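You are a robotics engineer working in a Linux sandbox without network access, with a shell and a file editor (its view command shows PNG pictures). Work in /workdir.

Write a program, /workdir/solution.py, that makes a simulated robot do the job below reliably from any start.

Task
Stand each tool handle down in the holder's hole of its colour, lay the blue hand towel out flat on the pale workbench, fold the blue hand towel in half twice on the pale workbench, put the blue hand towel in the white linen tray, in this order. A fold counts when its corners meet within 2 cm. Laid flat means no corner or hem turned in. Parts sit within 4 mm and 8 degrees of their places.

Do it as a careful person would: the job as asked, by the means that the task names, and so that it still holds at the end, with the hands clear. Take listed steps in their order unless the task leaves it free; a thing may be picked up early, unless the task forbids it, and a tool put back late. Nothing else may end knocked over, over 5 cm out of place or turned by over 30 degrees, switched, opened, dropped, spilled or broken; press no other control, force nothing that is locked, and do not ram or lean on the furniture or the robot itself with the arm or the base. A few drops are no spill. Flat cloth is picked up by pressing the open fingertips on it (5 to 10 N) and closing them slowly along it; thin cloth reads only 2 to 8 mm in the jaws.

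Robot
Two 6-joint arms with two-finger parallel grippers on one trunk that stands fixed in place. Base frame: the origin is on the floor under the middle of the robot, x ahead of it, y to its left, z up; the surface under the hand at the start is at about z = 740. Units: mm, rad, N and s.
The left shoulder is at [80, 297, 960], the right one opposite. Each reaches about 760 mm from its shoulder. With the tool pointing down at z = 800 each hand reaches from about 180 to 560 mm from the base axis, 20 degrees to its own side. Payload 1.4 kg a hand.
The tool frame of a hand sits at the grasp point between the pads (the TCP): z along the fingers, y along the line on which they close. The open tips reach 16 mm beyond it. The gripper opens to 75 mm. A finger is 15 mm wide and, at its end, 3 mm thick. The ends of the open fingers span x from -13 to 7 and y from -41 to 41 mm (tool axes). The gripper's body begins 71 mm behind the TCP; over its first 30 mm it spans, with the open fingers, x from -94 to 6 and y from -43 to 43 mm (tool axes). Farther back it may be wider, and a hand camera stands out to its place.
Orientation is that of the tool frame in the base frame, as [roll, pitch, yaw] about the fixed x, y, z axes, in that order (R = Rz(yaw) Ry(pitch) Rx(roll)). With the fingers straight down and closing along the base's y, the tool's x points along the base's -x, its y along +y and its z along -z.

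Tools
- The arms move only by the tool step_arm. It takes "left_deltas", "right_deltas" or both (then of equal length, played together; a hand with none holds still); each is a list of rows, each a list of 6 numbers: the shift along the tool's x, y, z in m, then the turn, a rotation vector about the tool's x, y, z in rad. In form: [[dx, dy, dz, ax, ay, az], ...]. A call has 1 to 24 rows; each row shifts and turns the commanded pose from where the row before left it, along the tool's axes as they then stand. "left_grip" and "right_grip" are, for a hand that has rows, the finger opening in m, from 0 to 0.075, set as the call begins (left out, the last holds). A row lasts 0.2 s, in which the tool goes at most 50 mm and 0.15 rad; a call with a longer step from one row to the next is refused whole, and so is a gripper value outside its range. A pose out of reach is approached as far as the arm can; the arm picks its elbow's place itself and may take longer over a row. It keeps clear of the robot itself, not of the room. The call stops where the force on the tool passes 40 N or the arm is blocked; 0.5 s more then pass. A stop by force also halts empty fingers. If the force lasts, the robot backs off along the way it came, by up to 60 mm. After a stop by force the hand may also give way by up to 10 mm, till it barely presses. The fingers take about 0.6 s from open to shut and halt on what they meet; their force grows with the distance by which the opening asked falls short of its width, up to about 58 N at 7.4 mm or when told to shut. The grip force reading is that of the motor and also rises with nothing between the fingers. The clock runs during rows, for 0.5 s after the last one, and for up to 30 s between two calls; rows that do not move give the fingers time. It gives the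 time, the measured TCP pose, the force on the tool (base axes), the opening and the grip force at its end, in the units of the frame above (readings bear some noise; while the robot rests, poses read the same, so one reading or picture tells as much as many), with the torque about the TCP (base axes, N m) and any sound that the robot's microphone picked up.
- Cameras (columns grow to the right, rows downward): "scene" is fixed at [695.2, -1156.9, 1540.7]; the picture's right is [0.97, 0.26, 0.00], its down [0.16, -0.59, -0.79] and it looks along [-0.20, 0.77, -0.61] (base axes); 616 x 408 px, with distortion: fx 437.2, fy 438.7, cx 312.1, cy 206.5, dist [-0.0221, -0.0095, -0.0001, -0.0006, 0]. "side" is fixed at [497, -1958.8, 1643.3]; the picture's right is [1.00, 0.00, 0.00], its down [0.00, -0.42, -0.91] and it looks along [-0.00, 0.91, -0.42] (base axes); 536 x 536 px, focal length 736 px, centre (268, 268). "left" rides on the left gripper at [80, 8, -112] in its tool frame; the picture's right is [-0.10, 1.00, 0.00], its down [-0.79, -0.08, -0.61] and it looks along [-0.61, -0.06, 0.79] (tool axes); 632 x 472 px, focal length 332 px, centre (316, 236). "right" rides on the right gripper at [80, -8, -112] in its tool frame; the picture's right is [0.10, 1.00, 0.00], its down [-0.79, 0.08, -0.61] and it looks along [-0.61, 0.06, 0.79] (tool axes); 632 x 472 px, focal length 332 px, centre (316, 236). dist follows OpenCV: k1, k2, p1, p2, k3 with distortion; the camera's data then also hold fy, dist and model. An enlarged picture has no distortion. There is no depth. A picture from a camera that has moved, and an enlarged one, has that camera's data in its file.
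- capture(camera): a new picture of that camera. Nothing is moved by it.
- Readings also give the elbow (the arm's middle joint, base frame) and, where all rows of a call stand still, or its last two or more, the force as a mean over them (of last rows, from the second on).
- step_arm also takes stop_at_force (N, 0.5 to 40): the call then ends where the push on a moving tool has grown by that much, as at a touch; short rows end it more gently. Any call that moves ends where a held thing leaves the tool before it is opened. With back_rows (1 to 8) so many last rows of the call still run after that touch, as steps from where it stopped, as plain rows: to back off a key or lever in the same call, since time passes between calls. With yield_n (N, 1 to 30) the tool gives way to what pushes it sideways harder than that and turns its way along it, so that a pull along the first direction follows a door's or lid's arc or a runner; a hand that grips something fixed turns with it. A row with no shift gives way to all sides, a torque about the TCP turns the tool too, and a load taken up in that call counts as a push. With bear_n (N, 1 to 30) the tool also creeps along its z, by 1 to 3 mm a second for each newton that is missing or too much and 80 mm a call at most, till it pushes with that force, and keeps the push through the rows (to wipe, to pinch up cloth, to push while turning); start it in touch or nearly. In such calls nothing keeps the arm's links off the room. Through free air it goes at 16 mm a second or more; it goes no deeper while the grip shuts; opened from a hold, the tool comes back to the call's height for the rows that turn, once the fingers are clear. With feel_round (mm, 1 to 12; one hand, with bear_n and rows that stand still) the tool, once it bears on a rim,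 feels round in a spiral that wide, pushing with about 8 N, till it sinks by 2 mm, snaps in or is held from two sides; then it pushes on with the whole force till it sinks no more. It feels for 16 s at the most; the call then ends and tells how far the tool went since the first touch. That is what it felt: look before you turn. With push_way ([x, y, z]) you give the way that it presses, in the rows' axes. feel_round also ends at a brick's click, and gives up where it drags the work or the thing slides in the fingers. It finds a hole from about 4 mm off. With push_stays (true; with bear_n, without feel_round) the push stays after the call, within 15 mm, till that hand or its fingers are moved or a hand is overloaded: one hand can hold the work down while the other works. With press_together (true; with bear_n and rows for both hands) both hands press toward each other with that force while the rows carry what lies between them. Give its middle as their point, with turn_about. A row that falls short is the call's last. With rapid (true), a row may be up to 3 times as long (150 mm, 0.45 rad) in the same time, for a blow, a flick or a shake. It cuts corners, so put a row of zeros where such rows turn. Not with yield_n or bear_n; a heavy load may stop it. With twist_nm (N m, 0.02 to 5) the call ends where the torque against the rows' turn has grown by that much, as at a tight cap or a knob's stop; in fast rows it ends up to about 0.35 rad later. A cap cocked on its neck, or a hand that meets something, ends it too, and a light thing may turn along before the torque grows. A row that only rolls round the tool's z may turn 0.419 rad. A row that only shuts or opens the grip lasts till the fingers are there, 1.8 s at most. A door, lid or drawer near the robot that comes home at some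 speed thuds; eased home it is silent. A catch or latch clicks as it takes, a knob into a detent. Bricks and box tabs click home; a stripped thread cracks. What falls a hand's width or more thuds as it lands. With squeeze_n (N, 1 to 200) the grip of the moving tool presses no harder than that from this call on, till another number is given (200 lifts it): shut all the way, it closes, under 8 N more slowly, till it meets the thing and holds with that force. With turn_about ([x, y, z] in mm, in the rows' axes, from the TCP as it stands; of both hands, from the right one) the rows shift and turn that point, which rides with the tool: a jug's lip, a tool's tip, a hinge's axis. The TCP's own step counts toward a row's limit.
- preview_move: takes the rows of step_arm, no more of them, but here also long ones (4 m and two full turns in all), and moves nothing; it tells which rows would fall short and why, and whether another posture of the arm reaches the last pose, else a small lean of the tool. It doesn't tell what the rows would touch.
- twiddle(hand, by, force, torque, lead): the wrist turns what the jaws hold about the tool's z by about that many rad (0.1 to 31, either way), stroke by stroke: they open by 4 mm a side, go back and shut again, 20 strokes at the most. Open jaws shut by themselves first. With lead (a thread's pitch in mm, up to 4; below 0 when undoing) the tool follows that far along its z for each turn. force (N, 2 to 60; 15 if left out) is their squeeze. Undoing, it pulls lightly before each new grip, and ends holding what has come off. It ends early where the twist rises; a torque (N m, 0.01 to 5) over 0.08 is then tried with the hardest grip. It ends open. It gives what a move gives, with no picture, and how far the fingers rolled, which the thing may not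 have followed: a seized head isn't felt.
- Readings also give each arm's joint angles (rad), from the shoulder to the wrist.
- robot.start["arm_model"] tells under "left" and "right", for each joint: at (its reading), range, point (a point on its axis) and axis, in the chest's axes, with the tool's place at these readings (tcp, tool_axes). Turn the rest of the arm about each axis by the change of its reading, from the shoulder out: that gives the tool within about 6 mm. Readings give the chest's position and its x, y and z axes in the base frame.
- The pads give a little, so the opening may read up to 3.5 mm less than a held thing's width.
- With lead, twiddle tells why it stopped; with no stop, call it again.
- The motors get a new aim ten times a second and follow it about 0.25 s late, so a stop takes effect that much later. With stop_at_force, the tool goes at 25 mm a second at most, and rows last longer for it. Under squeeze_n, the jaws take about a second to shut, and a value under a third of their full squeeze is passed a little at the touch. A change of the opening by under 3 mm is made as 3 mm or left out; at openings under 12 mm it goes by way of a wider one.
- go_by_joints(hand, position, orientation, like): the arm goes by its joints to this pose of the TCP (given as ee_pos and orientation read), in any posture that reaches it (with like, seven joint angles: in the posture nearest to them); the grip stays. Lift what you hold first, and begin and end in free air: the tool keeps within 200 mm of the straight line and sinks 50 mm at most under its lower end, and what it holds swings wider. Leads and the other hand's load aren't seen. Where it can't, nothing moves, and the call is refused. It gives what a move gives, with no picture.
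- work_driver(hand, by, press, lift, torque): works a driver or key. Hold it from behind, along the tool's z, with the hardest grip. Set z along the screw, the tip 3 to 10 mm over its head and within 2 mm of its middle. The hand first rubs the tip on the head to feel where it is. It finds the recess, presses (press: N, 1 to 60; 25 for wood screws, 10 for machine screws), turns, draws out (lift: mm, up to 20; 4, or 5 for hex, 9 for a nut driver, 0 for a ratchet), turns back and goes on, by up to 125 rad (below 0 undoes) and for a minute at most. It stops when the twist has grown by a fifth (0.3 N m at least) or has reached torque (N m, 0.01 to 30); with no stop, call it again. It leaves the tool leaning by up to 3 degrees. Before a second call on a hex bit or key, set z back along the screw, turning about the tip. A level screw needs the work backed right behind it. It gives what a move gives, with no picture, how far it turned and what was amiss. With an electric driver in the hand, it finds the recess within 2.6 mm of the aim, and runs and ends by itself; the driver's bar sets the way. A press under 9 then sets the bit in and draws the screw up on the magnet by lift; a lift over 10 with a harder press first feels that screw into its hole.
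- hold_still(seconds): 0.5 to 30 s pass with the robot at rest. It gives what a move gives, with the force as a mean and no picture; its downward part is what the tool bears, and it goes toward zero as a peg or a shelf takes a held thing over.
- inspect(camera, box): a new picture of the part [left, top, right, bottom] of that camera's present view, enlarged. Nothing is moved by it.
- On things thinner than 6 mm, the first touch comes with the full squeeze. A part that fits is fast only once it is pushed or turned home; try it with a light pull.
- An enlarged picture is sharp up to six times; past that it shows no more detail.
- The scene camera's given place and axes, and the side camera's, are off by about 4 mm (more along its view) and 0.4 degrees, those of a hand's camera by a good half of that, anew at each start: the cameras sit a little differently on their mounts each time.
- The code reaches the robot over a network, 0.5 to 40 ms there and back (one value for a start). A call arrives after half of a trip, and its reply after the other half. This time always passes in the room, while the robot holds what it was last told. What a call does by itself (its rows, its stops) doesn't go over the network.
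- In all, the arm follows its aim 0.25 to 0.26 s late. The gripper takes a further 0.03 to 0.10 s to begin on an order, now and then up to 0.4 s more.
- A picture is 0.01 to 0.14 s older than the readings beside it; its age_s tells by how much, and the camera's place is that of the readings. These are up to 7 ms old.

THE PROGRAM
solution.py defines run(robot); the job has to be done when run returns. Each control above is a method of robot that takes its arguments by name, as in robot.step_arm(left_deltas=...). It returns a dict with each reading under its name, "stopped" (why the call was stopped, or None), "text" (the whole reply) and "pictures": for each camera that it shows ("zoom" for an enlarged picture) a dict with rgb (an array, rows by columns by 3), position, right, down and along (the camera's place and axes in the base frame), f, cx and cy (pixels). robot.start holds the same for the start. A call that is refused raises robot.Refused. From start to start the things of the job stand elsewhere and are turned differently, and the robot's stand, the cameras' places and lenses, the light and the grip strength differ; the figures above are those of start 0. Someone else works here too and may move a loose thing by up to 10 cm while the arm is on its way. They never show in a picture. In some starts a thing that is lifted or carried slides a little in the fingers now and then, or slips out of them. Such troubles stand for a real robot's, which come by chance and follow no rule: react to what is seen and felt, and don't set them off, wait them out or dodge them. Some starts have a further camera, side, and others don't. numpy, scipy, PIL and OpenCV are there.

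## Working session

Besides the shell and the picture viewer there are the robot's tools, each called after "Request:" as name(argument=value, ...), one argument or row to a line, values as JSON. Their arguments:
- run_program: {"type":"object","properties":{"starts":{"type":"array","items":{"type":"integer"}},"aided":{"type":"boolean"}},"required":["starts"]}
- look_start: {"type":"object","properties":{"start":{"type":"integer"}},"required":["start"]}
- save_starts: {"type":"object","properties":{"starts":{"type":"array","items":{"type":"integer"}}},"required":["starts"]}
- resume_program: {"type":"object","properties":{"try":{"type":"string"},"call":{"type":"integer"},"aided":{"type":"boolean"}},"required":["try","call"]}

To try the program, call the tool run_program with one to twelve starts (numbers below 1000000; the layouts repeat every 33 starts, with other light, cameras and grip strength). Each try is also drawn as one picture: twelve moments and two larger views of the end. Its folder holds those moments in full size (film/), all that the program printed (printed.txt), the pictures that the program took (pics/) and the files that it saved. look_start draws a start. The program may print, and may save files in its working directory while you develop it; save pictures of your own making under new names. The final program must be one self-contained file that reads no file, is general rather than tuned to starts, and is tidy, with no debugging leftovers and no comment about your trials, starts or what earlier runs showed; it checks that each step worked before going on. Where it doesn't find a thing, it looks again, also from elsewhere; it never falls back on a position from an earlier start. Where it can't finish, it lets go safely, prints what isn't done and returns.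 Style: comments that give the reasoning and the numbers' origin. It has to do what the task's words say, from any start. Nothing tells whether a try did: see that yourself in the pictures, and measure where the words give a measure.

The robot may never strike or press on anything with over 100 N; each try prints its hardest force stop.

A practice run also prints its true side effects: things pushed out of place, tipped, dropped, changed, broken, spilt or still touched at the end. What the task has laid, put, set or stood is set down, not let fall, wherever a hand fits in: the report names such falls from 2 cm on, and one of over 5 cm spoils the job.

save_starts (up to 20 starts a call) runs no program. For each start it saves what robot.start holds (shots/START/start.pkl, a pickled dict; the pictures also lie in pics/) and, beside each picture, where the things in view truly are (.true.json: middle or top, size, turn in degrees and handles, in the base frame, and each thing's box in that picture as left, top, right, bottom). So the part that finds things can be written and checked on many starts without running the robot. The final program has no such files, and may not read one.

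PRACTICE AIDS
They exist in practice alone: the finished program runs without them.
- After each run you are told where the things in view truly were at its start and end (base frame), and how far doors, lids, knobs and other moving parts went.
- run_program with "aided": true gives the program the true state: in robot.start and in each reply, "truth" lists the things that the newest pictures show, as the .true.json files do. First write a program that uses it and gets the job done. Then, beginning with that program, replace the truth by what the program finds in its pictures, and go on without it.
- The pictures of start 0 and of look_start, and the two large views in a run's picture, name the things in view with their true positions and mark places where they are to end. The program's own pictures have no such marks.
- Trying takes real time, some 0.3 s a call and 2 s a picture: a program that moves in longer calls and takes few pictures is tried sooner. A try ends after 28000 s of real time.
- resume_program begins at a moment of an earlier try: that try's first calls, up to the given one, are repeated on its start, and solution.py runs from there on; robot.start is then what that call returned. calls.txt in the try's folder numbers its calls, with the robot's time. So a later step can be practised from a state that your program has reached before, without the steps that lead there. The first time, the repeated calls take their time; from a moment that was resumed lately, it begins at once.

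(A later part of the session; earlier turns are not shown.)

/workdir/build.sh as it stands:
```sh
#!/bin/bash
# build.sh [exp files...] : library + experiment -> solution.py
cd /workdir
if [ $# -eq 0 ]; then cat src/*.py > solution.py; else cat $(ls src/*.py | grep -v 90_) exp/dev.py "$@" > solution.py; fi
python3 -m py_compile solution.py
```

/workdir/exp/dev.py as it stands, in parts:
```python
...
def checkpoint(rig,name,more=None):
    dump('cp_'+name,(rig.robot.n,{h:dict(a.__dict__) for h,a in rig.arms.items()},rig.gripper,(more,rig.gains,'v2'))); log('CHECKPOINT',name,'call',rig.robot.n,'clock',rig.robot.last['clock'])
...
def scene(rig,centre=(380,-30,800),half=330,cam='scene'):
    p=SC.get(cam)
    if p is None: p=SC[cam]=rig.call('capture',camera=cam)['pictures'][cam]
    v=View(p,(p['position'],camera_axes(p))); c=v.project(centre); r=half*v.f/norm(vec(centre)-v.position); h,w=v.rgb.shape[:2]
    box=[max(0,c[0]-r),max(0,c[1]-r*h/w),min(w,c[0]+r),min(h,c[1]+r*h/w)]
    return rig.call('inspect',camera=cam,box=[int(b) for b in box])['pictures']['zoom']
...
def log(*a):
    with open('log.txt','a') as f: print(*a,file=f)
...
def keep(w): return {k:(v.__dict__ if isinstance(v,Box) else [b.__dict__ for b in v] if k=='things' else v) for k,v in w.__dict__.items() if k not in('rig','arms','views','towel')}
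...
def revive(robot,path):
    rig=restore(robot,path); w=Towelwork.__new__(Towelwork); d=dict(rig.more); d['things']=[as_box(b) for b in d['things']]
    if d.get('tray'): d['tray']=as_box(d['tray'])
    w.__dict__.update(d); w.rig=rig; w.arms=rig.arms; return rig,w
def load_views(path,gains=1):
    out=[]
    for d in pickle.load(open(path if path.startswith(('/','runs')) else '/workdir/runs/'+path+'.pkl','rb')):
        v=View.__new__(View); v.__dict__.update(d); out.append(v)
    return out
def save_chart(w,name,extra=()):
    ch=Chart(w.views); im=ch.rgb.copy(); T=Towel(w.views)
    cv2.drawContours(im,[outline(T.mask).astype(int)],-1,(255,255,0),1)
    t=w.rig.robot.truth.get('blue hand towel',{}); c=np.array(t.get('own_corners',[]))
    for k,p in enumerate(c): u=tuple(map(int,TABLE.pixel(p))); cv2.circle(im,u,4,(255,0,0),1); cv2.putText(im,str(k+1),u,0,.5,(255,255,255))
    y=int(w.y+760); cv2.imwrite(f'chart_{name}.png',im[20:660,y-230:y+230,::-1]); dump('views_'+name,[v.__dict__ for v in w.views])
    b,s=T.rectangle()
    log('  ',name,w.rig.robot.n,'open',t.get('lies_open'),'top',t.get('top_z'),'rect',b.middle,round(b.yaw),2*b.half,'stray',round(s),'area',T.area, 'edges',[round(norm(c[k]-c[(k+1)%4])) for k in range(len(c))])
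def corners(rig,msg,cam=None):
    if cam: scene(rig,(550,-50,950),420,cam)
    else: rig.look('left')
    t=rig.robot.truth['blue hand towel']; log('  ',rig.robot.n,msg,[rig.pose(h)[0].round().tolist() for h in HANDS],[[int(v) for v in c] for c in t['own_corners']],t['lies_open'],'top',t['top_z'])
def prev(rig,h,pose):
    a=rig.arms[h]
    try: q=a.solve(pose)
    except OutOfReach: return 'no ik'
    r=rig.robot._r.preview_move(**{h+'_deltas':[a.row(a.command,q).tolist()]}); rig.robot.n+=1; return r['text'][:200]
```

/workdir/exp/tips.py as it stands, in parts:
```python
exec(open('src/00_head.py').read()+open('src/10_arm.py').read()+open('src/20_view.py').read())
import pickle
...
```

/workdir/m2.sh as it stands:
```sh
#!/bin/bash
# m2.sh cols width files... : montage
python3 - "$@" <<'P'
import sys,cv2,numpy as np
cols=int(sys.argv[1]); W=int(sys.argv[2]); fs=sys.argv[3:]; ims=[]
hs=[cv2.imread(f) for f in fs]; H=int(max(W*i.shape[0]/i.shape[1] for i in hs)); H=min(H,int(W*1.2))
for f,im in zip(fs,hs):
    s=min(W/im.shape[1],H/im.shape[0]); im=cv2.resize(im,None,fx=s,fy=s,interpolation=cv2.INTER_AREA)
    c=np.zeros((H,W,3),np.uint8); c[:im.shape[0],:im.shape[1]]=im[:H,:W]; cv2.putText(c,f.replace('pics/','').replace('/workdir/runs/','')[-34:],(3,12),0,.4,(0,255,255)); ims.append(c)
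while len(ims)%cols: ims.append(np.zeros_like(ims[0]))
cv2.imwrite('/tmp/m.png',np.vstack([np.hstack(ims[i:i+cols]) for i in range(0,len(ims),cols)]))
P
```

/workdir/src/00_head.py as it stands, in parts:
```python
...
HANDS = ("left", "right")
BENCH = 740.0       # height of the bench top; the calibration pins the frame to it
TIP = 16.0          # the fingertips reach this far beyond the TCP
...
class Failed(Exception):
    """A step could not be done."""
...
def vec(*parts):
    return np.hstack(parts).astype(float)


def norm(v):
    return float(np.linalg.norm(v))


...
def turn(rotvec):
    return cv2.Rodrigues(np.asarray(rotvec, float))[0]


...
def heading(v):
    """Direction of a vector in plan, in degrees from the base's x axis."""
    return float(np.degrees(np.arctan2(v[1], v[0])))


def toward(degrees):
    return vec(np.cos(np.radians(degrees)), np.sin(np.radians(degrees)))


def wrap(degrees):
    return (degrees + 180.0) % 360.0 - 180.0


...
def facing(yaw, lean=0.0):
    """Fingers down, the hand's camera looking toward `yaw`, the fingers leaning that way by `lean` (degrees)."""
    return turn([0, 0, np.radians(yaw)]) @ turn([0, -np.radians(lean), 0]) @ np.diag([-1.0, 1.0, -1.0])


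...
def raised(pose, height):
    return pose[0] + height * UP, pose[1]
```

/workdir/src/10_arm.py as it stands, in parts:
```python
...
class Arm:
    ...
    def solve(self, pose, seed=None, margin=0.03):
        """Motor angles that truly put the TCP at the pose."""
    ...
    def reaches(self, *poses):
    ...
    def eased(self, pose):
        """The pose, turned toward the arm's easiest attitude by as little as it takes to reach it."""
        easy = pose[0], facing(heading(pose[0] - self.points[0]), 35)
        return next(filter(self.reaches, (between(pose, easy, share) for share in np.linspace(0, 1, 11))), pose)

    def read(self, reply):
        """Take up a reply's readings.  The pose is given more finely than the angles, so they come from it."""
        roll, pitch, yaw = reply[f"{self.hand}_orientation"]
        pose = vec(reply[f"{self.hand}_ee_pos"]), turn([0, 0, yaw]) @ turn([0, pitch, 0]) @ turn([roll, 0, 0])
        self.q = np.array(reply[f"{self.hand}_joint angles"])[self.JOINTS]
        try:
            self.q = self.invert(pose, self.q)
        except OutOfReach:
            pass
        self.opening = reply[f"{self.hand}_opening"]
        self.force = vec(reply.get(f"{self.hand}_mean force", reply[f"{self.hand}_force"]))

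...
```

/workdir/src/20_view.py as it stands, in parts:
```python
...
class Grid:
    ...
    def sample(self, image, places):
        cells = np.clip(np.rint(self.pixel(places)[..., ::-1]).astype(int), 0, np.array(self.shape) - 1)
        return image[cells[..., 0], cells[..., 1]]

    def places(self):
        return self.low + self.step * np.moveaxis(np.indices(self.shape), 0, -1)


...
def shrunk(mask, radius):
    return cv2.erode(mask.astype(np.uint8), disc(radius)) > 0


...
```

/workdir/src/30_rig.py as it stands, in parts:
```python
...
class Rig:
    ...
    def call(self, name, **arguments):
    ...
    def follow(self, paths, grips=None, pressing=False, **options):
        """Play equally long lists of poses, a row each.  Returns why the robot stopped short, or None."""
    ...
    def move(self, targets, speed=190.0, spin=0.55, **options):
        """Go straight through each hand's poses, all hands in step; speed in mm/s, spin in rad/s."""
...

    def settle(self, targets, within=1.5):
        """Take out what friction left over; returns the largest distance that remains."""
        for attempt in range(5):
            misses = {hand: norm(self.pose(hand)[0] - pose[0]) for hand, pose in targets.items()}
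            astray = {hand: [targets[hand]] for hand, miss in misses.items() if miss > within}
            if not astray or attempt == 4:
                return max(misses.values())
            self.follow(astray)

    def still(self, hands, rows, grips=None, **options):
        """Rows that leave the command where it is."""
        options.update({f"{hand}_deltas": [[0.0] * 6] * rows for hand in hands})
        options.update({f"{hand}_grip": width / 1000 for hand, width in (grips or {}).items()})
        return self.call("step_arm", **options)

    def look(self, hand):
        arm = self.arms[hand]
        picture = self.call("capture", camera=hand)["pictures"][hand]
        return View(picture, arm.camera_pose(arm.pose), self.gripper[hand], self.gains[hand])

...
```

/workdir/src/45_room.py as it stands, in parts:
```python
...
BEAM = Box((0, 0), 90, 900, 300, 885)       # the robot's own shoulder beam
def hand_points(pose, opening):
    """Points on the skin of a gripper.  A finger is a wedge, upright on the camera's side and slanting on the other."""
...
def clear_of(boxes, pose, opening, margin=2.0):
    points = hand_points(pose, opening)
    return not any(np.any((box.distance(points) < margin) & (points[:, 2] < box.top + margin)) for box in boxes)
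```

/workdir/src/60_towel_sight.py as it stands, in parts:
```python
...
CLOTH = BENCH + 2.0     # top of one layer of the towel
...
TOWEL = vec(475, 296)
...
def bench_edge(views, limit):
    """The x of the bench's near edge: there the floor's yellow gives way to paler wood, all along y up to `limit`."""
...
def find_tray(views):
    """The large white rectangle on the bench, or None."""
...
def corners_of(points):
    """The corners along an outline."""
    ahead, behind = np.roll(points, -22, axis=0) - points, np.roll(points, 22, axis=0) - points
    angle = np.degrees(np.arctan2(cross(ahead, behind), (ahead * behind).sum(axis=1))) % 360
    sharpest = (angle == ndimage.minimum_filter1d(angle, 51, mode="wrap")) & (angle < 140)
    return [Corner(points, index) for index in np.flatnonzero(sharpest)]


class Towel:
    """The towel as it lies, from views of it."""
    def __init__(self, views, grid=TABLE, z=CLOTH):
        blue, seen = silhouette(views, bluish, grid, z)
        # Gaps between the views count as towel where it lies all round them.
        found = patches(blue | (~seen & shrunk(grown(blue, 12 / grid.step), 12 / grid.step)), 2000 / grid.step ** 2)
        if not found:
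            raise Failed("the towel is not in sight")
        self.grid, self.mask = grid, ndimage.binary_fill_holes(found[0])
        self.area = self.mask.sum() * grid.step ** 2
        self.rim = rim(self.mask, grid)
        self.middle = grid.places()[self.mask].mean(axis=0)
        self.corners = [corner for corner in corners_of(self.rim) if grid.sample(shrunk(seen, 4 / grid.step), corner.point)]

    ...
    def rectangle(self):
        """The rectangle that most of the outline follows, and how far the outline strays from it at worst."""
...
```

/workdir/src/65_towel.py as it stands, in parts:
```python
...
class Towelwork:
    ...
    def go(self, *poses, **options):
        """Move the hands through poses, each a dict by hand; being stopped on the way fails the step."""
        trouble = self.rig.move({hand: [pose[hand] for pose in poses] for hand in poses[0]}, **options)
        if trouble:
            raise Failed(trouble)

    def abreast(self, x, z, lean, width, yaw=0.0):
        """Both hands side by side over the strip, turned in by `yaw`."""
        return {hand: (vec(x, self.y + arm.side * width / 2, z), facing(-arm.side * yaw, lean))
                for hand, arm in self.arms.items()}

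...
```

View /tmp/m.png

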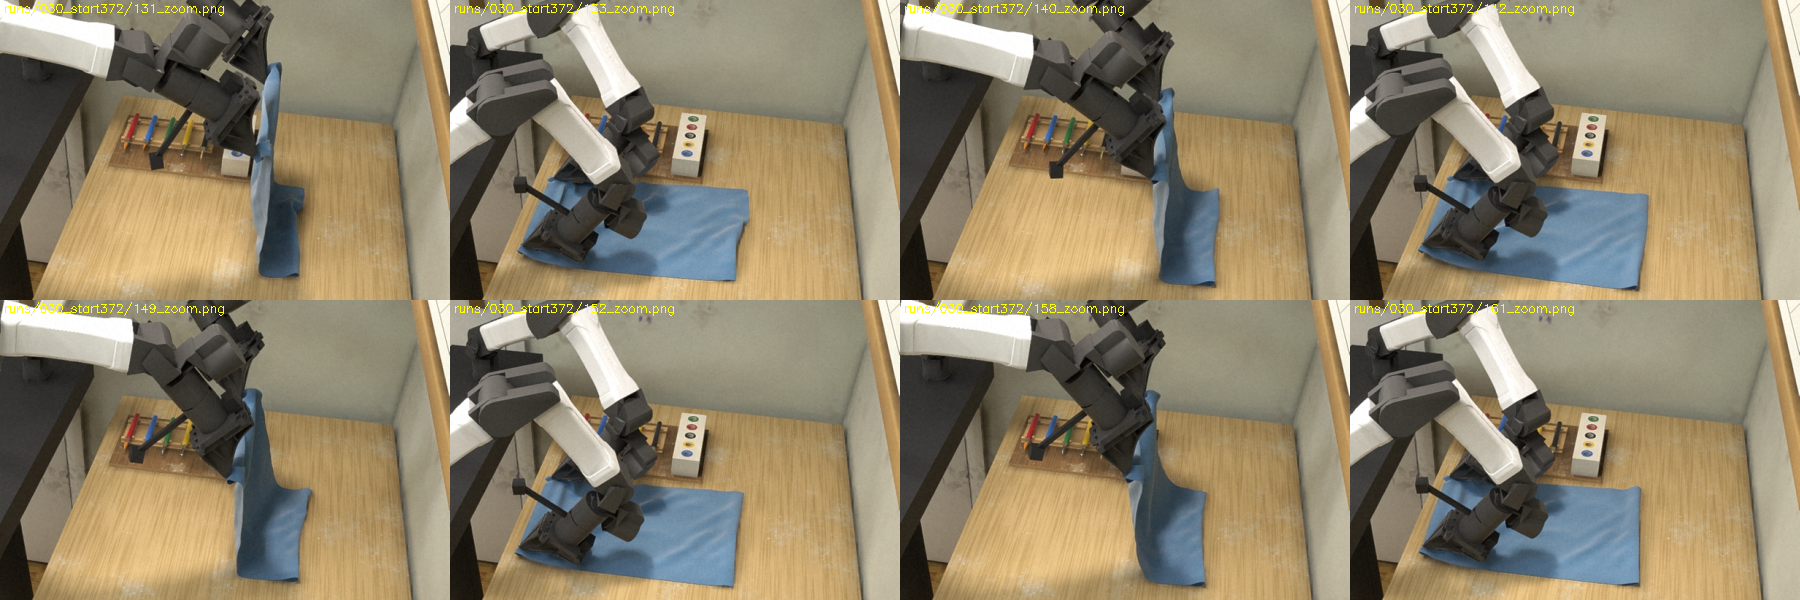

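```bash
cd /workdir; cat > exp/t18.py <<'E'
def main(robot):
    rig,w=revive(robot,'029_start372/cp_high'); W=w.W-4; A=lambda x,z,lean,yaw=15,more=0: w.abreast(x,z,lean,W+more,yaw)
    for name,lean,rows in (('W1',75,[(-260,1215),(-130,1212),(0,1205),(0,1190),(0,1080),(-20,1000)]),
                      ('W2',75,[(-260,1215),(-170,1212),(-70,1210),(0,1205),(0,1130),(0,1020),(-30,970)]),
                      ('W3',75,[(-260,1215),(-130,1212),(0,1205),(0,1205),(0,1130),(-20,1010),(-50,970)]),
                      ('W4',75,[(-340,1200),(-230,1205),(-100,1208),(0,1205),(0,1130),(0,1020),(-30,970)]),
                      ('W5',75,[(-260,1215),(-130,1212),(0,1205),(0,1120),(0,1020),(-30,970)])):
        xe=max(x for x in range(450,750,5) if all(w.arms[h].reaches(p) for h,p in A(x+12,1205,lean).items())); log(name,'xe',xe)
        w.go(A(xe+rows[0][0],rows[0][1],lean-10),speed=150); rig.still(HANDS,6)
        P=[A(xe+dx,z,lean-(0 if z>1100 else (1100-z)/5)) for dx,z in rows[1:]]
        log(rig.follow({h:[p[h] for p in P] for h in HANDS},rapid=True),rig.robot.last['clock']); corners(rig,'landed')
        w.go(A(420,850,0,0),A(300,790,-10,0),speed=150); scene(rig,(560,-50,742),230); t=rig.robot.truth['blue hand towel']; log(t['own_corners'],t['lies_open'])
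        w.go(A(340,950,15),speed=170)
E
./build.sh exp/t18.py
```

```text
(no output)
```

Request:
resume_program(
  try="029_start372",
  call=104,
  aided=true,
)

```text
start 372: the program ran to its end; ended at 203 s after 36 calls; force stops 0; side effects: kit towel is still touched; picture: runs/031_start372/film.png
truly, at the start (base frame, mm): clay tool holder middle [562.0, 240.0, 771.0], turned -90.0 degrees; red round brush middle [302.0, 245.0, 767.0], turned 135.0 degrees; blue flat brush middle [347.0, 246.0, 767.0], turned 135.0 degrees; green loop tool middle [392.0, 243.0, 767.0], turned 134.0 degrees; yellow ball tool middle [437.0, 245.0, 767.0], turned 139.0 degrees; black paddle tool middle [482.0, 244.0, 767.0], turned 137.0 degrees; blue hand towel middle [421.0, -158.0, 757.0], its own corners [[488.0, -135.0, 741.0], [516.0, -221.0, 789.0], [389.0, -272.0, 741.0], [226.0, -81.0, 734.0]], 35% lying open; pale workbench top [582.0, -150.0, 740.0], turned -90.0 degrees; kit tray top [427.0, -484.0, 744.0], turned -83.0 degrees; tool rest middle [392.0, 274.0, 757.0], turned -90.0 degrees; tool board middle [437.0, 240.0, 744.0], turned -90.0 degrees
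truly, at the end (base frame, mm): clay tool holder middle [562.0, 240.0, 771.0], turned -90.0 degrees; red round brush middle [302.0, 245.0, 767.0], turned 135.0 degrees; blue flat brush middle [347.0, 246.0, 767.0], turned 135.0 degrees; green loop tool middle [392.0, 243.0, 767.0], turned 134.0 degrees; yellow ball tool middle [437.0, 245.0, 767.0], turned 139.0 degrees; black paddle tool middle [482.0, 244.0, 767.0], turned 137.0 degrees; blue hand towel middle [489.0, -40.0, 812.0], its own corners [[681.0, 125.0, 741.0], [701.0, -167.0, 741.0], [362.0, -176.0, 923.0], [344.0, 74.0, 918.0]], 72% lying open; pale workbench top [582.0, -150.0, 740.0], turned -90.0 degrees; kit tray top [427.0, -484.0, 744.0], turned -83.0 degrees; tool board middle [437.0, 240.0, 744.0], turned -90.0 degrees; tool rest middle [392.0, 274.0, 757.0], turned -90.0 degrees; white linen tray middle [427.0, -484.0, 755.0], turned -83.0 degrees
```

```bash
cd /workdir; d=$(ls -d runs/* | tail -1); cat $d/log.txt; ./m2.sh 3 500 $(ls $d/pics/*zoom.png | tail -5)
```

```text
W1 xe 630
None 153.2
   108 landed [[607.0, 72.0, 1000.0], [608.0, -176.0, 1005.0]] [[746, 139, 741], [815, -126, 741], [642, -169, 991], [629, 75, 978]] 0.34 top 1031.0
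[[741.0, 127.0, 741.0], [759.0, -164.0, 741.0], [309.0, -174.0, 758.0], [297.0, 73.0, 762.0]] 0.91
W2 xe 630
None 164.4
   116 landed [[606.0, 66.0, 985.0], [604.0, -171.0, 974.0]] [[736, 123, 741], [827, -136, 741], [638, -170, 959], [627, 74, 963]] 0.37 top 1012.0
[[739.0, 117.0, 741.0], [751.0, -177.0, 741.0], [301.0, -177.0, 755.0], [291.0, 72.0, 757.0]] 0.93
W3 xe 630
None 176.1
   123 landed [[583.0, 61.0, 991.0], [589.0, -169.0, 997.0]] [[641, 107, 741], [744, -151, 741], [624, -168, 986], [605, 70, 969]] 0.27 top 1018.0
[[641.0, 107.0, 741.0], [743.0, -151.0, 741.0], [298.0, -177.0, 748.0], [291.0, 73.0, 761.0]] 0.87
W4 xe 630
None 187.4
   130 landed [[599.0, 51.0, 979.0], [597.0, -162.0, 983.0]] [[762, 106, 741], [849, -164, 741], [633, -163, 969], [621, 64, 959]] 0.41 top 1006.0
[[738.0, 120.0, 741.0], [759.0, -174.0, 741.0], [310.0, -175.0, 758.0], [287.0, 74.0, 760.0]] 0.93
W5 xe 630
None 198.2
   137 landed [[602.0, 58.0, 982.0], [603.0, -179.0, 970.0]] [[772, 144, 741], [789, -138, 741], [638, -177, 956], [625, 69, 961]] 0.39 top 1008.0
[[739.0, 127.0, 741.0], [762.0, -167.0, 741.0], [313.0, -177.0, 755.0], [289.0, 74.0, 760.0]] 0.93
```

View /tmp/m.png

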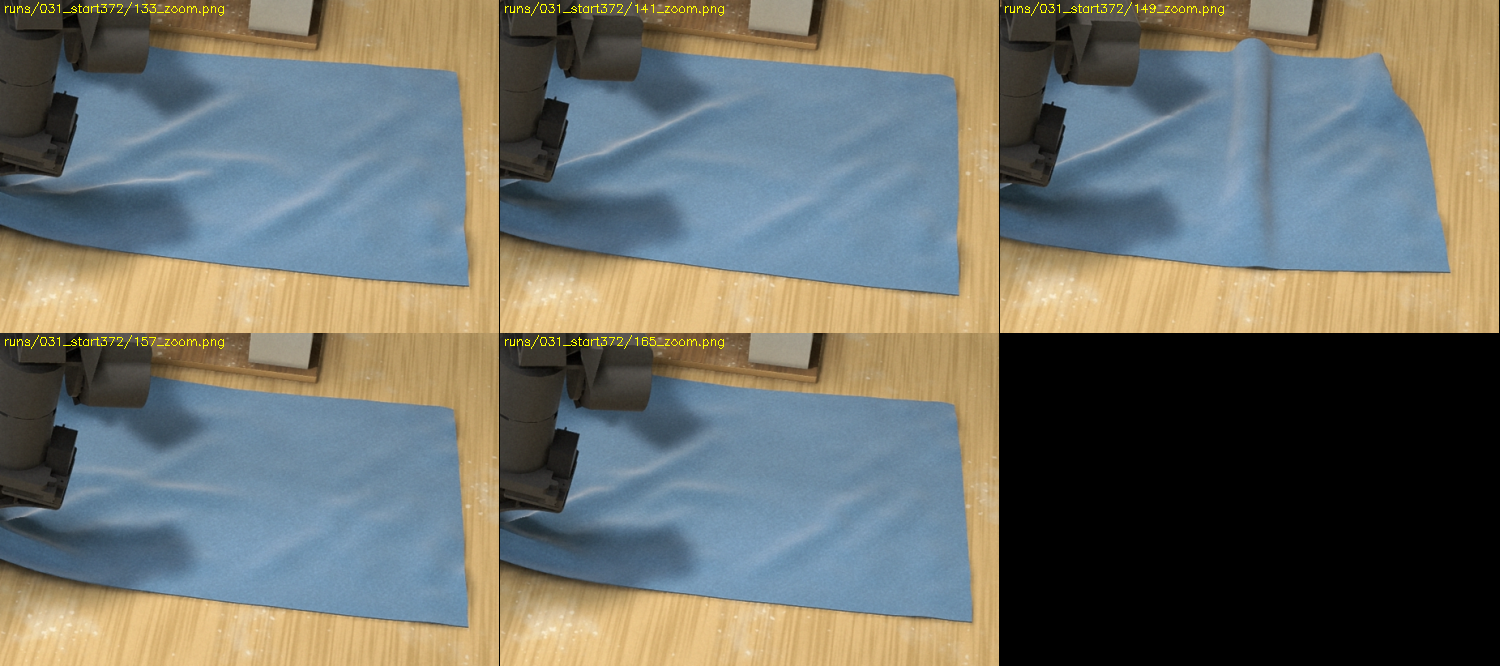

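```bash
cd /workdir; cat > exp/t18.py <<'E'
def main(robot):
    rig,w=revive(robot,'028_start266/cp_p0'); T=Towel(load_views('028_start266/views_0')); seen=set()
    c=min(T.corners,key=lambda c:c.point[0]); log(c.point,heading(c.inward),c.flaw,w.edge,np.degrees(w.arms['left'].errors[:6]))
    for z,leans in ((860,(-25,-15,0)),(810,(-25,-15,0)),(760,(-25,-18,-10,0))):
        for lean in leans:
            for yaw in (-25,5,30):
                row=[]
                for x in (180,195,210,230):
                    pose=(vec(x,-90,z),facing(yaw,lean)); t=prev(rig,'left',pose); ok=t.startswith('every'); seen.add(t[-150:] if len(seen)<5 else '')
                    row.append(('+' if ok else '?' if t=='no ik' else '-')+('c' if clear_of([BEAM],pose,40,6) else ' '))
                log(z,lean,yaw,row)
    log(*seen,sep='\n') if 0 else [log(s) for s in seen]
E
./build.sh exp/t18.py
```

```text
(no output)
```

Request:
resume_program(
  try="028_start266",
  call=33,
  aided=true,
)

```text
start 266: the program ran to its end; ended at 51 s after 108 calls; force stops 0; side effects: none; picture: runs/032_start266/film.png
truly, at the start (base frame, mm): clay tool holder middle [512.0, 240.0, 771.0], turned -90.0 degrees; red round brush middle [252.0, 245.0, 767.0], turned 135.0 degrees; blue flat brush middle [297.0, 246.0, 767.0], turned 135.0 degrees; green loop tool middle [342.0, 243.0, 767.0], turned 134.0 degrees; yellow ball tool middle [387.0, 245.0, 767.0], turned 139.0 degrees; black paddle tool middle [432.0, 244.0, 767.0], turned 137.0 degrees; blue hand towel middle [371.0, -159.0, 757.0], its own corners [[438.0, -135.0, 741.0], [466.0, -221.0, 789.0], [339.0, -273.0, 741.0], [176.0, -81.0, 734.0]], 35% lying open; pale workbench top [532.0, -150.0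, 740.0], turned -90.0 degrees; kit tray top [424.0, -437.0, 744.0], turned -96.0 degrees; tool rest middle [342.0, 274.0, 757.0], turned -90.0 degrees; tool board middle [387.0, 240.0, 744.0], turned -90.0 degrees
truly, at the end (base frame, mm): clay tool holder middle [512.0, 240.0, 771.0], turned -90.0 degrees; red round brush middle [252.0, 245.0, 767.0], turned 135.0 degrees; blue flat brush middle [297.0, 246.0, 767.0], turned 135.0 degrees; green loop tool middle [342.0, 243.0, 767.0], turned 134.0 degrees; yellow ball tool middle [387.0, 245.0, 767.0], turned 139.0 degrees; black paddle tool middle [432.0, 244.0, 767.0], turned 137.0 degrees; blue hand towel middle [371.0, -159.0, 757.0], its own corners [[438.0, -135.0, 741.0], [466.0, -221.0, 789.0], [339.0, -273.0, 741.0], [176.0, -81.0, 734.0]], 35% lying open; pale workbench top [532.0, -150.0, 740.0], turned -90.0 degrees; kit tray top [424.0, -437.0, 744.0], turned -96.0 degrees; tool board middle [387.0, 240.0, 744.0], turned -90.0 degrees; tool rest middle [342.0, 274.0, 757.0], turned -90.0 degrees; white linen tray middle [424.0, -437.0, 755.0], turned -96.0 degrees
```

```bash
cd /workdir; d=$(ls -d runs/* | tail -1); cat $d/log.txt | tr -d "'[],"
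```

```text
 326.  -286.6 103.56472633356319 1.795478358564208 174.0 -0.1  0.4 -0.4  1.  -0.6  1.2
860 -25 -25 ?c ?c ?c ?c
860 -25 5 +c +c +c +c
860 -25 30 -c +c +c +c
860 -15 -25 -c +c ?c ?c
860 -15 5 +c +c +c +c
860 -15 30 -c +c +c +c
860 0 -25 +c +c +c +c
860 0 5 +c +c +c +c
860 0 30 -c +c +c +c
810 -25 -25 ?c ?c ?c ?c
810 -25 5 +c +c +c +c
810 -25 30 -c +c +c +c
810 -15 -25 -c +c +c +c
810 -15 5 +c +c +c +c
810 -15 30 -c +c +c +c
810 0 -25 -  +c +c +c
810 0 5 +c +c +c +c
810 0 30 -  +c +c +c
760 -25 -25 +c +c ?c ?c
760 -25 5 +c +c +c +c
760 -25 30 +c +c +c +c
760 -18 -25 +c +c +c +c
760 -18 5 +c +c +c +c
760 -18 30 -c +c +c +c
760 -10 -25 -  +  +  + 
760 -10 5 +  +  +  + 
760 -10 30 -  +  +  + 
760 0 -25 -  +  +  + 
760 0 5 +  +  +  + 
760 0 30 -  +  +  + 
every row is in reach
would fall short: row 1 (row 1: the arm would meet the robots body; short by 11.0 mm and 0.035 rad; no clear posture reaches the last pose from here)

 would fall short: row 1 (row 1: the arm would meet the robots body; short by 8.0 mm and 0.017 rad; no clear posture reaches the last pose from here)
would meet the robots body; short by 6.0 mm and 0.017 rad; no clear posture reaches the last pose from here; it does with the tool turned by -0.454
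no ik
```

```bash
cd /workdir; python3 - <<'E'
s=open('src/60_towel_sight.py').read()
s=s.replace("""[corner for corner in corners_of(self.rim) if grid.sample(shrunk(seen, 4 / grid.step), corner.point)]""","corners_of(self.rim)")
open('src/60_towel_sight.py','w').write(s)
s=open('src/10_arm.py').read()
s=s.replace('''    def read(self, reply):''','''    def tilted(self, pose):
        """The pose, its fingers swung away from the shoulder by as little as it takes to reach it."""
        axis = vec(toward(heading(pose[0] - self.points[0]) - 90), 0)
        swung = ((pose[0], turn(np.radians(degrees) * axis) @ pose[1]) for degrees in range(0, 71, 5))
        return next(filter(self.reaches, swung), pose)

    def read(self, reply):''')
open('src/10_arm.py','w').write(s)
s=open('src/30_rig.py').read()
s=s.replace('''    def settle(self''','''    def allows(self, *poses):
        """Whether the robot would take the hands through these poses (dicts by hand) without meeting itself."""
        rows = {}
        for hand in poses[0]:
            arm = self.arms[hand]
            if not arm.reaches(*[pose[hand] for pose in poses]):
                return False
            angles = [arm.command]
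            try:
                for pose in poses:
                    angles.append(arm.solve(pose[hand], angles[-1]))
            except OutOfReach:
                return False
            rows[f"{hand}_deltas"] = [arm.row(a, b).tolist() for a, b in itertools.pairwise(angles)]
        return "fall short" not in self.call("preview_move", **rows)["text"]

    def settle(self''')
open('src/30_rig.py','w').write(s)
s=open('src/45_room.py').read()
s+='''

def apart(poses, opening):
    """The gap between the two grippers."""
    left, right = (hand_points(poses[hand], opening) for hand in HANDS)
    return np.linalg.norm(left[:, None] - right, axis=2).min()
'''
open('src/45_room.py','w').write(s)
E
cat > src/65_towel.py <<'E'


# ---------------------------------------------------------------- handling the towel

# Where the left hand goes to look at the towel: x, offset from the middle of the free strip, z, yaw, lean.
# The right hand goes to the mirrored places.
TOWEL_LOOKOUTS = [(320, 190, 965, -80, -10), (290, 140, 990, -8, 0), (480, 140, 1000, -15, 27)]
SPAN = 36.0             # the fingers gather this much cloth into a pleat; a smaller one slips out
INSET = 10.0            # from a hem to the middle of the fingers, whose ends are 15 mm wide


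def on_cloth(place, yaw, lean):
    """The pose whose fingertips touch flat cloth at that place."""
    rotation = facing(yaw, lean)
    return vec(place, CLOTH + 7 * abs(np.sin(np.radians(lean)))) - TIP * rotation[:, 2], rotation


def lifted(poses, height):
    return {hand: raised(pose, height) for hand, pose in poses.items()}


class Cloth:
    """What the hands can do with cloth on the free strip of bench between the tool board and the tray."""

    def __init__(self, rig, views, things):
        self.rig, self.arms = rig, rig.arms
        self.things = things                        # what the hands have to keep clear of, the holder first
        self.limit = things[0].middle[1] - 105      # the board reaches this far from the holder's middle
        self.edge = bench_edge(views, self.limit - 20)
        self.tray = find_tray(views)
        self.y = self.limit - 50 - TOWEL[1] / 2     # the middle of the strip

    def go(self, *poses, **options):
        """Move the hands through poses, each a dict by hand; being stopped on the way fails the step."""
        trouble = self.rig.move({hand: [pose[hand] for pose in poses] for hand in poses[0]}, **options)
        if trouble:
            raise Failed(trouble)

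    def abreast(self, x, z, lean, width, yaw=0.0):
        """Both hands side by side over the strip, turned in by `yaw`."""
        return {hand: (vec(x, self.y + arm.side * width / 2, z), facing(-arm.side * yaw, lean))
                for hand, arm in self.arms.items()}

    def clear(self, poses, opening=SPAN):
        """Whether the hands reach these poses and touch neither each other nor anything on the bench."""
        boxes = self.things + [BEAM] + ([self.tray] if self.tray else [])
        return (all(self.arms[hand].reaches(pose) and clear_of(boxes, pose, opening, 6) for hand, pose in poses.items())
                and (len(poses) == 1 or apart(poses, opening) > 25))

    def survey(self):
        self.views = []
        for x, aside, z, yaw, lean in TOWEL_LOOKOUTS:
            poses = self.abreast(x, z, lean, 2 * aside, -yaw)
            self.go({hand: self.arms[hand].eased(pose) for hand, pose in poses.items()}, grips=dict.fromkeys(HANDS, 75))
            self.views += [self.rig.look(hand) for hand in HANDS]
        return Towel(self.views)

    def touching(self, hand, place, yaw):
        """A pose for a pinch at that place, as upright as reach and room allow; or None."""
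        poses = ({hand: on_cloth(place, yaw, lean)} for lean in (0, 10, -10, 20, -18, 30, -26, 40))
        return next((pose[hand] for pose in poses if self.clear(pose) and self.clear(lifted(pose, 50))), None)

    def pinch(self, poses, span=SPAN, force=7):
        """Press the open fingertips on the cloth, close them by steps and lift.  Returns the hands that hold it."""
        self.go(lifted(poses, 50), grips=dict.fromkeys(poses, span))
        self.go(lifted(poses, 12), speed=90)
        self.rig.settle(lifted(poses, 12), 2.0)
        self.go(lifted(poses, 2), speed=50)
        self.rig.still(poses, 5, bear_n=force)
        for share in (0.67, 0.35, 0):
            self.rig.still(poses, 3, grips=dict.fromkeys(poses, share * span), bear_n=force)
        # The pressing has left the command some 20 mm too deep, so the first lift is straight up.
        for _ in range(2):
            if not self.rig.move(lifted(poses, 50), speed=90):
                break
        return [hand for hand in poses if self.arms[hand].opening > 1.4]

    def release(self, hands, span=SPAN):
        self.rig.still(hands, 3, grips=dict.fromkeys(hands, span))
        self.go({hand: raised(self.rig.pose(hand), 60) for hand in hands}, speed=90)

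    def stretch(self, held, width):
        """Move the hands apart till they trail their command: the hem between them is taut.  `held` gives their
        poses for a width.  Returns the width."""
        for width in np.arange(width, TOWEL[1], 12):
            self.go(held(width), speed=60)
            reached = norm(self.rig.pose("left")[0] - self.rig.pose("right")[0])
            if reached < width - 11:
                break
        return reached

    def shake_out(self):
        """With a corner of a short side in each hand: let the towel hang, swing it out and lay it down."""
        width = TOWEL[1] - 2 * SPAN - 20
        # Higher up the fingers have to point ahead; the less they do, the straighter the towel hangs.
        self.go(self.abreast(330, 950, 15, width, 15), self.abreast(420, 1235, 65, width, 15), speed=170)
        width = self.stretch(lambda width: self.abreast(420, 1235, 65, width, 15), width + 12)

        def at(x, z, lean, yaw=15):
            return self.abreast(x, z, lean, width, yaw)

        far = max(x for x in range(450, int(self.edge + 420), 5) if self.clear(at(x + 12, 1205, 75)))
        self.go(at(far - 320, 1200, 65), speed=150)
        self.rig.still(HANDS, 6)
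        # The hanging towel is a pendulum with a period of a second.  The hands go ahead for half of that, and
        # down when it has swung out; so its hem lands far out and no longer moving ahead, which would tuck it in.
        swing = [at(far - 220, 1205, 75), at(far - 95, 1208, 75), at(far, 1205, 75),
                 at(far, 1125, 75), at(far, 1020, 59), at(far - 30, 970, 49)]
        trouble = self.rig.follow({hand: [poses[hand] for poses in swing] for hand in HANDS}, rapid=True)
        if trouble:
            raise Failed(trouble)
        # Dragging straightens it.  Leaning back at the end holds the near hem off the bench.
        near = self.edge + 50
        self.go(at(near + 110, 850, -15, 0), speed=150)
        self.go(at(near + 4, 780, -35, 0), at(near, 759, -25, 0), speed=80)
        # The pinch is undone as it was made, on the bench: the outer fingers smooth the corners out.
        self.rig.still(HANDS, 3, bear_n=4)
        rows = {f"{hand}_deltas": [[0, arm.side * SPAN / 12000, 0, 0, 0, 0]] * 2 for hand, arm in self.arms.items()}
        for opening in (0.4 * SPAN, 0.7 * SPAN, SPAN):
            self.rig.call("step_arm", **rows, left_grip=opening / 1000, right_grip=opening / 1000, bear_n=4)
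        for arm in self.arms.values():
            arm.command = arm.q.copy()
        self.go({hand: raised(self.rig.pose(hand), 60) for hand in HANDS}, speed=90)

    def carried(self, poses, middle, yaw, z):
        """The hands' poses moved as one: to that middle and height, and the left toward `yaw` from the right."""
        left, right = (poses[hand][0] for hand in HANDS)
        spin = turn([0, 0, np.radians(yaw - heading(left - right))])
        return {hand: self.arms[hand].tilted((vec(middle + (spin @ (point - (left + right) / 2))[:2], z), spin @ rotation))
                for hand, (point, rotation) in poses.items()}

    def plan_fold(self, ends, half, landings):
        """A fold about the line between two points on opposite hems: taken up there, the two halves hang side by
        side, and are laid down together.  `landings` lists where the middle of the folded towel may come, and the
        heading toward its open side.  Returns the poses for the pinch, the hang and the laying."""
        for (middle, trailing), order, flips, lean in itertools.product(
                landings, (1, -1), itertools.product((0, 180), repeat=2), (0, 12, 24)):
            left, right = ends[::order]
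            yaw = heading(left - right)
            if abs(wrap(yaw - 90)) > 75:
                continue
            pinch = {hand: on_cloth(place, inward + flip, -lean / 2 if flip else lean)
                     for hand, place, inward, flip in zip(HANDS, (left, right), (yaw + 180, yaw), flips)}
            if not self.clear(pinch):
                continue
            way, top = toward(trailing), BENCH + half + 45
            path = [self.carried(pinch, (left + right) / 2, yaw, top)] + [
                self.carried(pinch, middle + along * way, trailing + 90, z)
                for along, z in ((half / 2, top), (half / 2, top - 25), (half / 2 - 45, top - 60), (25 - half / 2, BENCH + 50),
                                 (8 - half / 2, BENCH + 24))]
            if all(map(self.clear, path)) and self.rig.allows(lifted(pinch, 50), pinch, *path):
                return pinch, path
        raise Failed("the hands can't get at the towel to fold it")
E
cat > exp/t19.py <<'E'
def look_corners(w,name):
    T=w.survey(); save_chart(w,name); c=np.array(w.rig.robot.truth['blue hand towel']['own_corners']); log(c.tolist(),{k:v for k,v in w.rig.robot.truth['blue hand towel'].items() if k not in('name','centre','corners','top_z','own_corners','lies_open','box')})
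    checkpoint(w.rig,name,keep(w)); return T
def do_fold(w,ends,half,landings,span=SPAN):
    t=time.time(); pinch,path=w.plan_fold(ends,half,landings); log('planned',time.time()-t,[[(p[h][0].round().tolist(),round(heading(-p[h][1][:,0])),round(np.degrees(np.arccos(-p[h][1][2,2])))) for h in HANDS] for p in (pinch,path[1],path[-1])])
    log(w.pinch(pinch,span),[a.opening for a in w.arms.values()])
    w.go(*path[:2],speed=130); w.rig.still(HANDS,5); corners(w.rig,'hang','scene')
    w.go(*path[2:],speed=110); corners(w.rig,'down','scene'); w.release(HANDS)
def main(robot):
    rig,w=revive(robot,'027_start198/cp_p1'); b=Towel(load_views('027_start198/views_1')).rectangle()[0]
    ends=[b.middle+s*(b.half[1]-INSET)*b.axes[1] for s in (1,-1)]
    do_fold(w,ends,237,[(vec(w.edge+205,w.limit-205-d),a) for a in (45,-45,35,-35) for d in (0,30)])
    b=look_corners(w,'f1').rectangle()[0]
    ends=[b.middle+s*(b.half[1]-15)*b.axes[1] for s in (1,-1)]
    do_fold(w,ends,148,[(vec(w.edge+150,w.y-30),a) for a in (0,20,-20,40,-40)],44)
    look_corners(w,'f2')
E
sed -i 's/Towelwork.__new__(Towelwork)/Cloth.__new__(Cloth)/' exp/dev.py; ./build.sh exp/t19.py
```

```text
(no output)
```

Request:
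resume_program(
  try="027_start198",
  call=70,
  aided=true,
)

```text
start 198: the program ran to its end; ended at 169 s after 55 calls; force stops 0; side effects: none; picture: runs/033_start198/film.png
truly, at the start (base frame, mm): clay tool holder middle [562.0, 240.0, 771.0], turned -90.0 degrees; red round brush middle [302.0, 245.0, 767.0], turned 135.0 degrees; blue flat brush middle [347.0, 246.0, 767.0], turned 135.0 degrees; green loop tool middle [392.0, 243.0, 767.0], turned 134.0 degrees; yellow ball tool middle [437.0, 245.0, 767.0], turned 139.0 degrees; black paddle tool middle [482.0, 244.0, 767.0], turned 137.0 degrees; blue hand towel middle [421.0, -159.0, 757.0], its own corners [[488.0, -135.0, 741.0], [516.0, -221.0, 789.0], [389.0, -273.0, 741.0], [226.0, -81.0, 734.0]], 35% lying open; pale workbench top [582.0, -150.0, 740.0], turned -90.0 degrees; kit tray top [469.0, -439.0, 744.0], turned -109.0 degrees; tool rest middle [392.0, 274.0, 757.0], turned -90.0 degrees; tool board middle [437.0, 240.0, 744.0], turned -90.0 degrees
truly, at the end (base frame, mm): clay tool holder middle [562.0, 240.0, 771.0], turned -90.0 degrees; red round brush middle [302.0, 245.0, 767.0], turned 135.0 degrees; blue flat brush middle [347.0, 246.0, 767.0], turned 135.0 degrees; green loop tool middle [392.0, 243.0, 767.0], turned 134.0 degrees; yellow ball tool middle [437.0, 245.0, 767.0], turned 139.0 degrees; black paddle tool middle [482.0, 244.0, 767.0], turned 137.0 degrees; blue hand towel middle [387.0, -32.0, 762.0], its own corners [[274.0, -22.0, 741.0], [430.0, 58.0, 741.0], [438.0, 26.0, 743.0], [313.0, -33.0, 741.0]], 17% lying open; pale workbench top [582.0, -150.0, 740.0], turned -90.0 degrees; kit tray top [469.0, -439.0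, 744.0], turned -109.0 degrees; tool board middle [437.0, 240.0, 744.0], turned -90.0 degrees; tool rest middle [392.0, 274.0, 757.0], turned -90.0 degrees; white linen tray middle [469.0, -439.0, 755.0], turned -109.0 degrees
```

```bash
cd /workdir; d=$(ls -d runs/* | tail -1); cat $d/log.txt; ./m2.sh 3 500 $(ls $d/pics/*zoom.png | tail -4) $d/chart*.png
```

```text
planned 1.874746322631836 [[([441.0, 84.0, 758.0], -87, 0), ([455.0, -185.0, 758.0], -87, 0)], [([411.0, 103.0, 1022.0], -45, 10), ([602.0, -87.0, 1022.0], -50, 40)], [([249.0, -59.0, 764.0], -45, 0), ([440.0, -249.0, 764.0], -45, 0)]]
['left'] [2.1, 0.0]
   85 hang [[410.0, 105.0, 1017.0], [598.0, -83.0, 1025.0]] [[384, 124, 784], [562, -15, 741], [361, -5, 741], [467, 126, 783]] 0.2 top 1012.0
   87 down [[249.0, -63.0, 768.0], [442.0, -248.0, 764.0]] [[369, 131, 746], [531, -34, 741], [354, -6, 741], [423, 83, 758]] 0.24 top 790.0
   f1 98 open 0.24 top 787.0 rect [384.4 -18. ] -31 [199.  220.8] stray 93 area 31661.0 edges [232, 179, 115, 74]
[[368.0, 131.0, 745.0], [531.0, -34.0, 741.0], [354.0, -6.0, 741.0], [424.0, 84.0, 755.0]] {}
CHECKPOINT f1 call 98 clock 135.5
planned 1.0180795192718506 [[([435.0, 67.0, 759.0], -121, 12), ([334.0, -103.0, 759.0], 59, 12)], [([442.0, 10.0, 933.0], -90, 12), ([442.0, -188.0, 933.0], 90, 12)], [([302.0, 10.0, 764.0], -90, 12), ([302.0, -188.0, 764.0], 90, 12)]]
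['left'] [2.2, 0.0]
   112 hang [[438.0, 6.0, 931.0], [441.0, -187.0, 931.0]] [[389, 34, 854], [508, 33, 827], [489, 11, 806], [432, -1, 895]] 0.12 top 941.0
   114 down [[301.0, 2.0, 764.0], [296.0, -186.0, 765.0]] [[291, -8, 741], [422, 50, 749], [428, 23, 749], [313, -29, 741]] 0.15 top 815.0
   f2 125 open 0.17 top 810.0 rect [384.  -43.2] -24 [222.3 112. ] stray 40 area 24121.0 edges [175, 33, 138, 41]
[[274.0, -22.0, 741.0], [430.0, 58.0, 741.0], [438.0, 26.0, 743.0], [313.0, -33.0, 741.0]] {}
CHECKPOINT f2 call 125 clock 168.8
```

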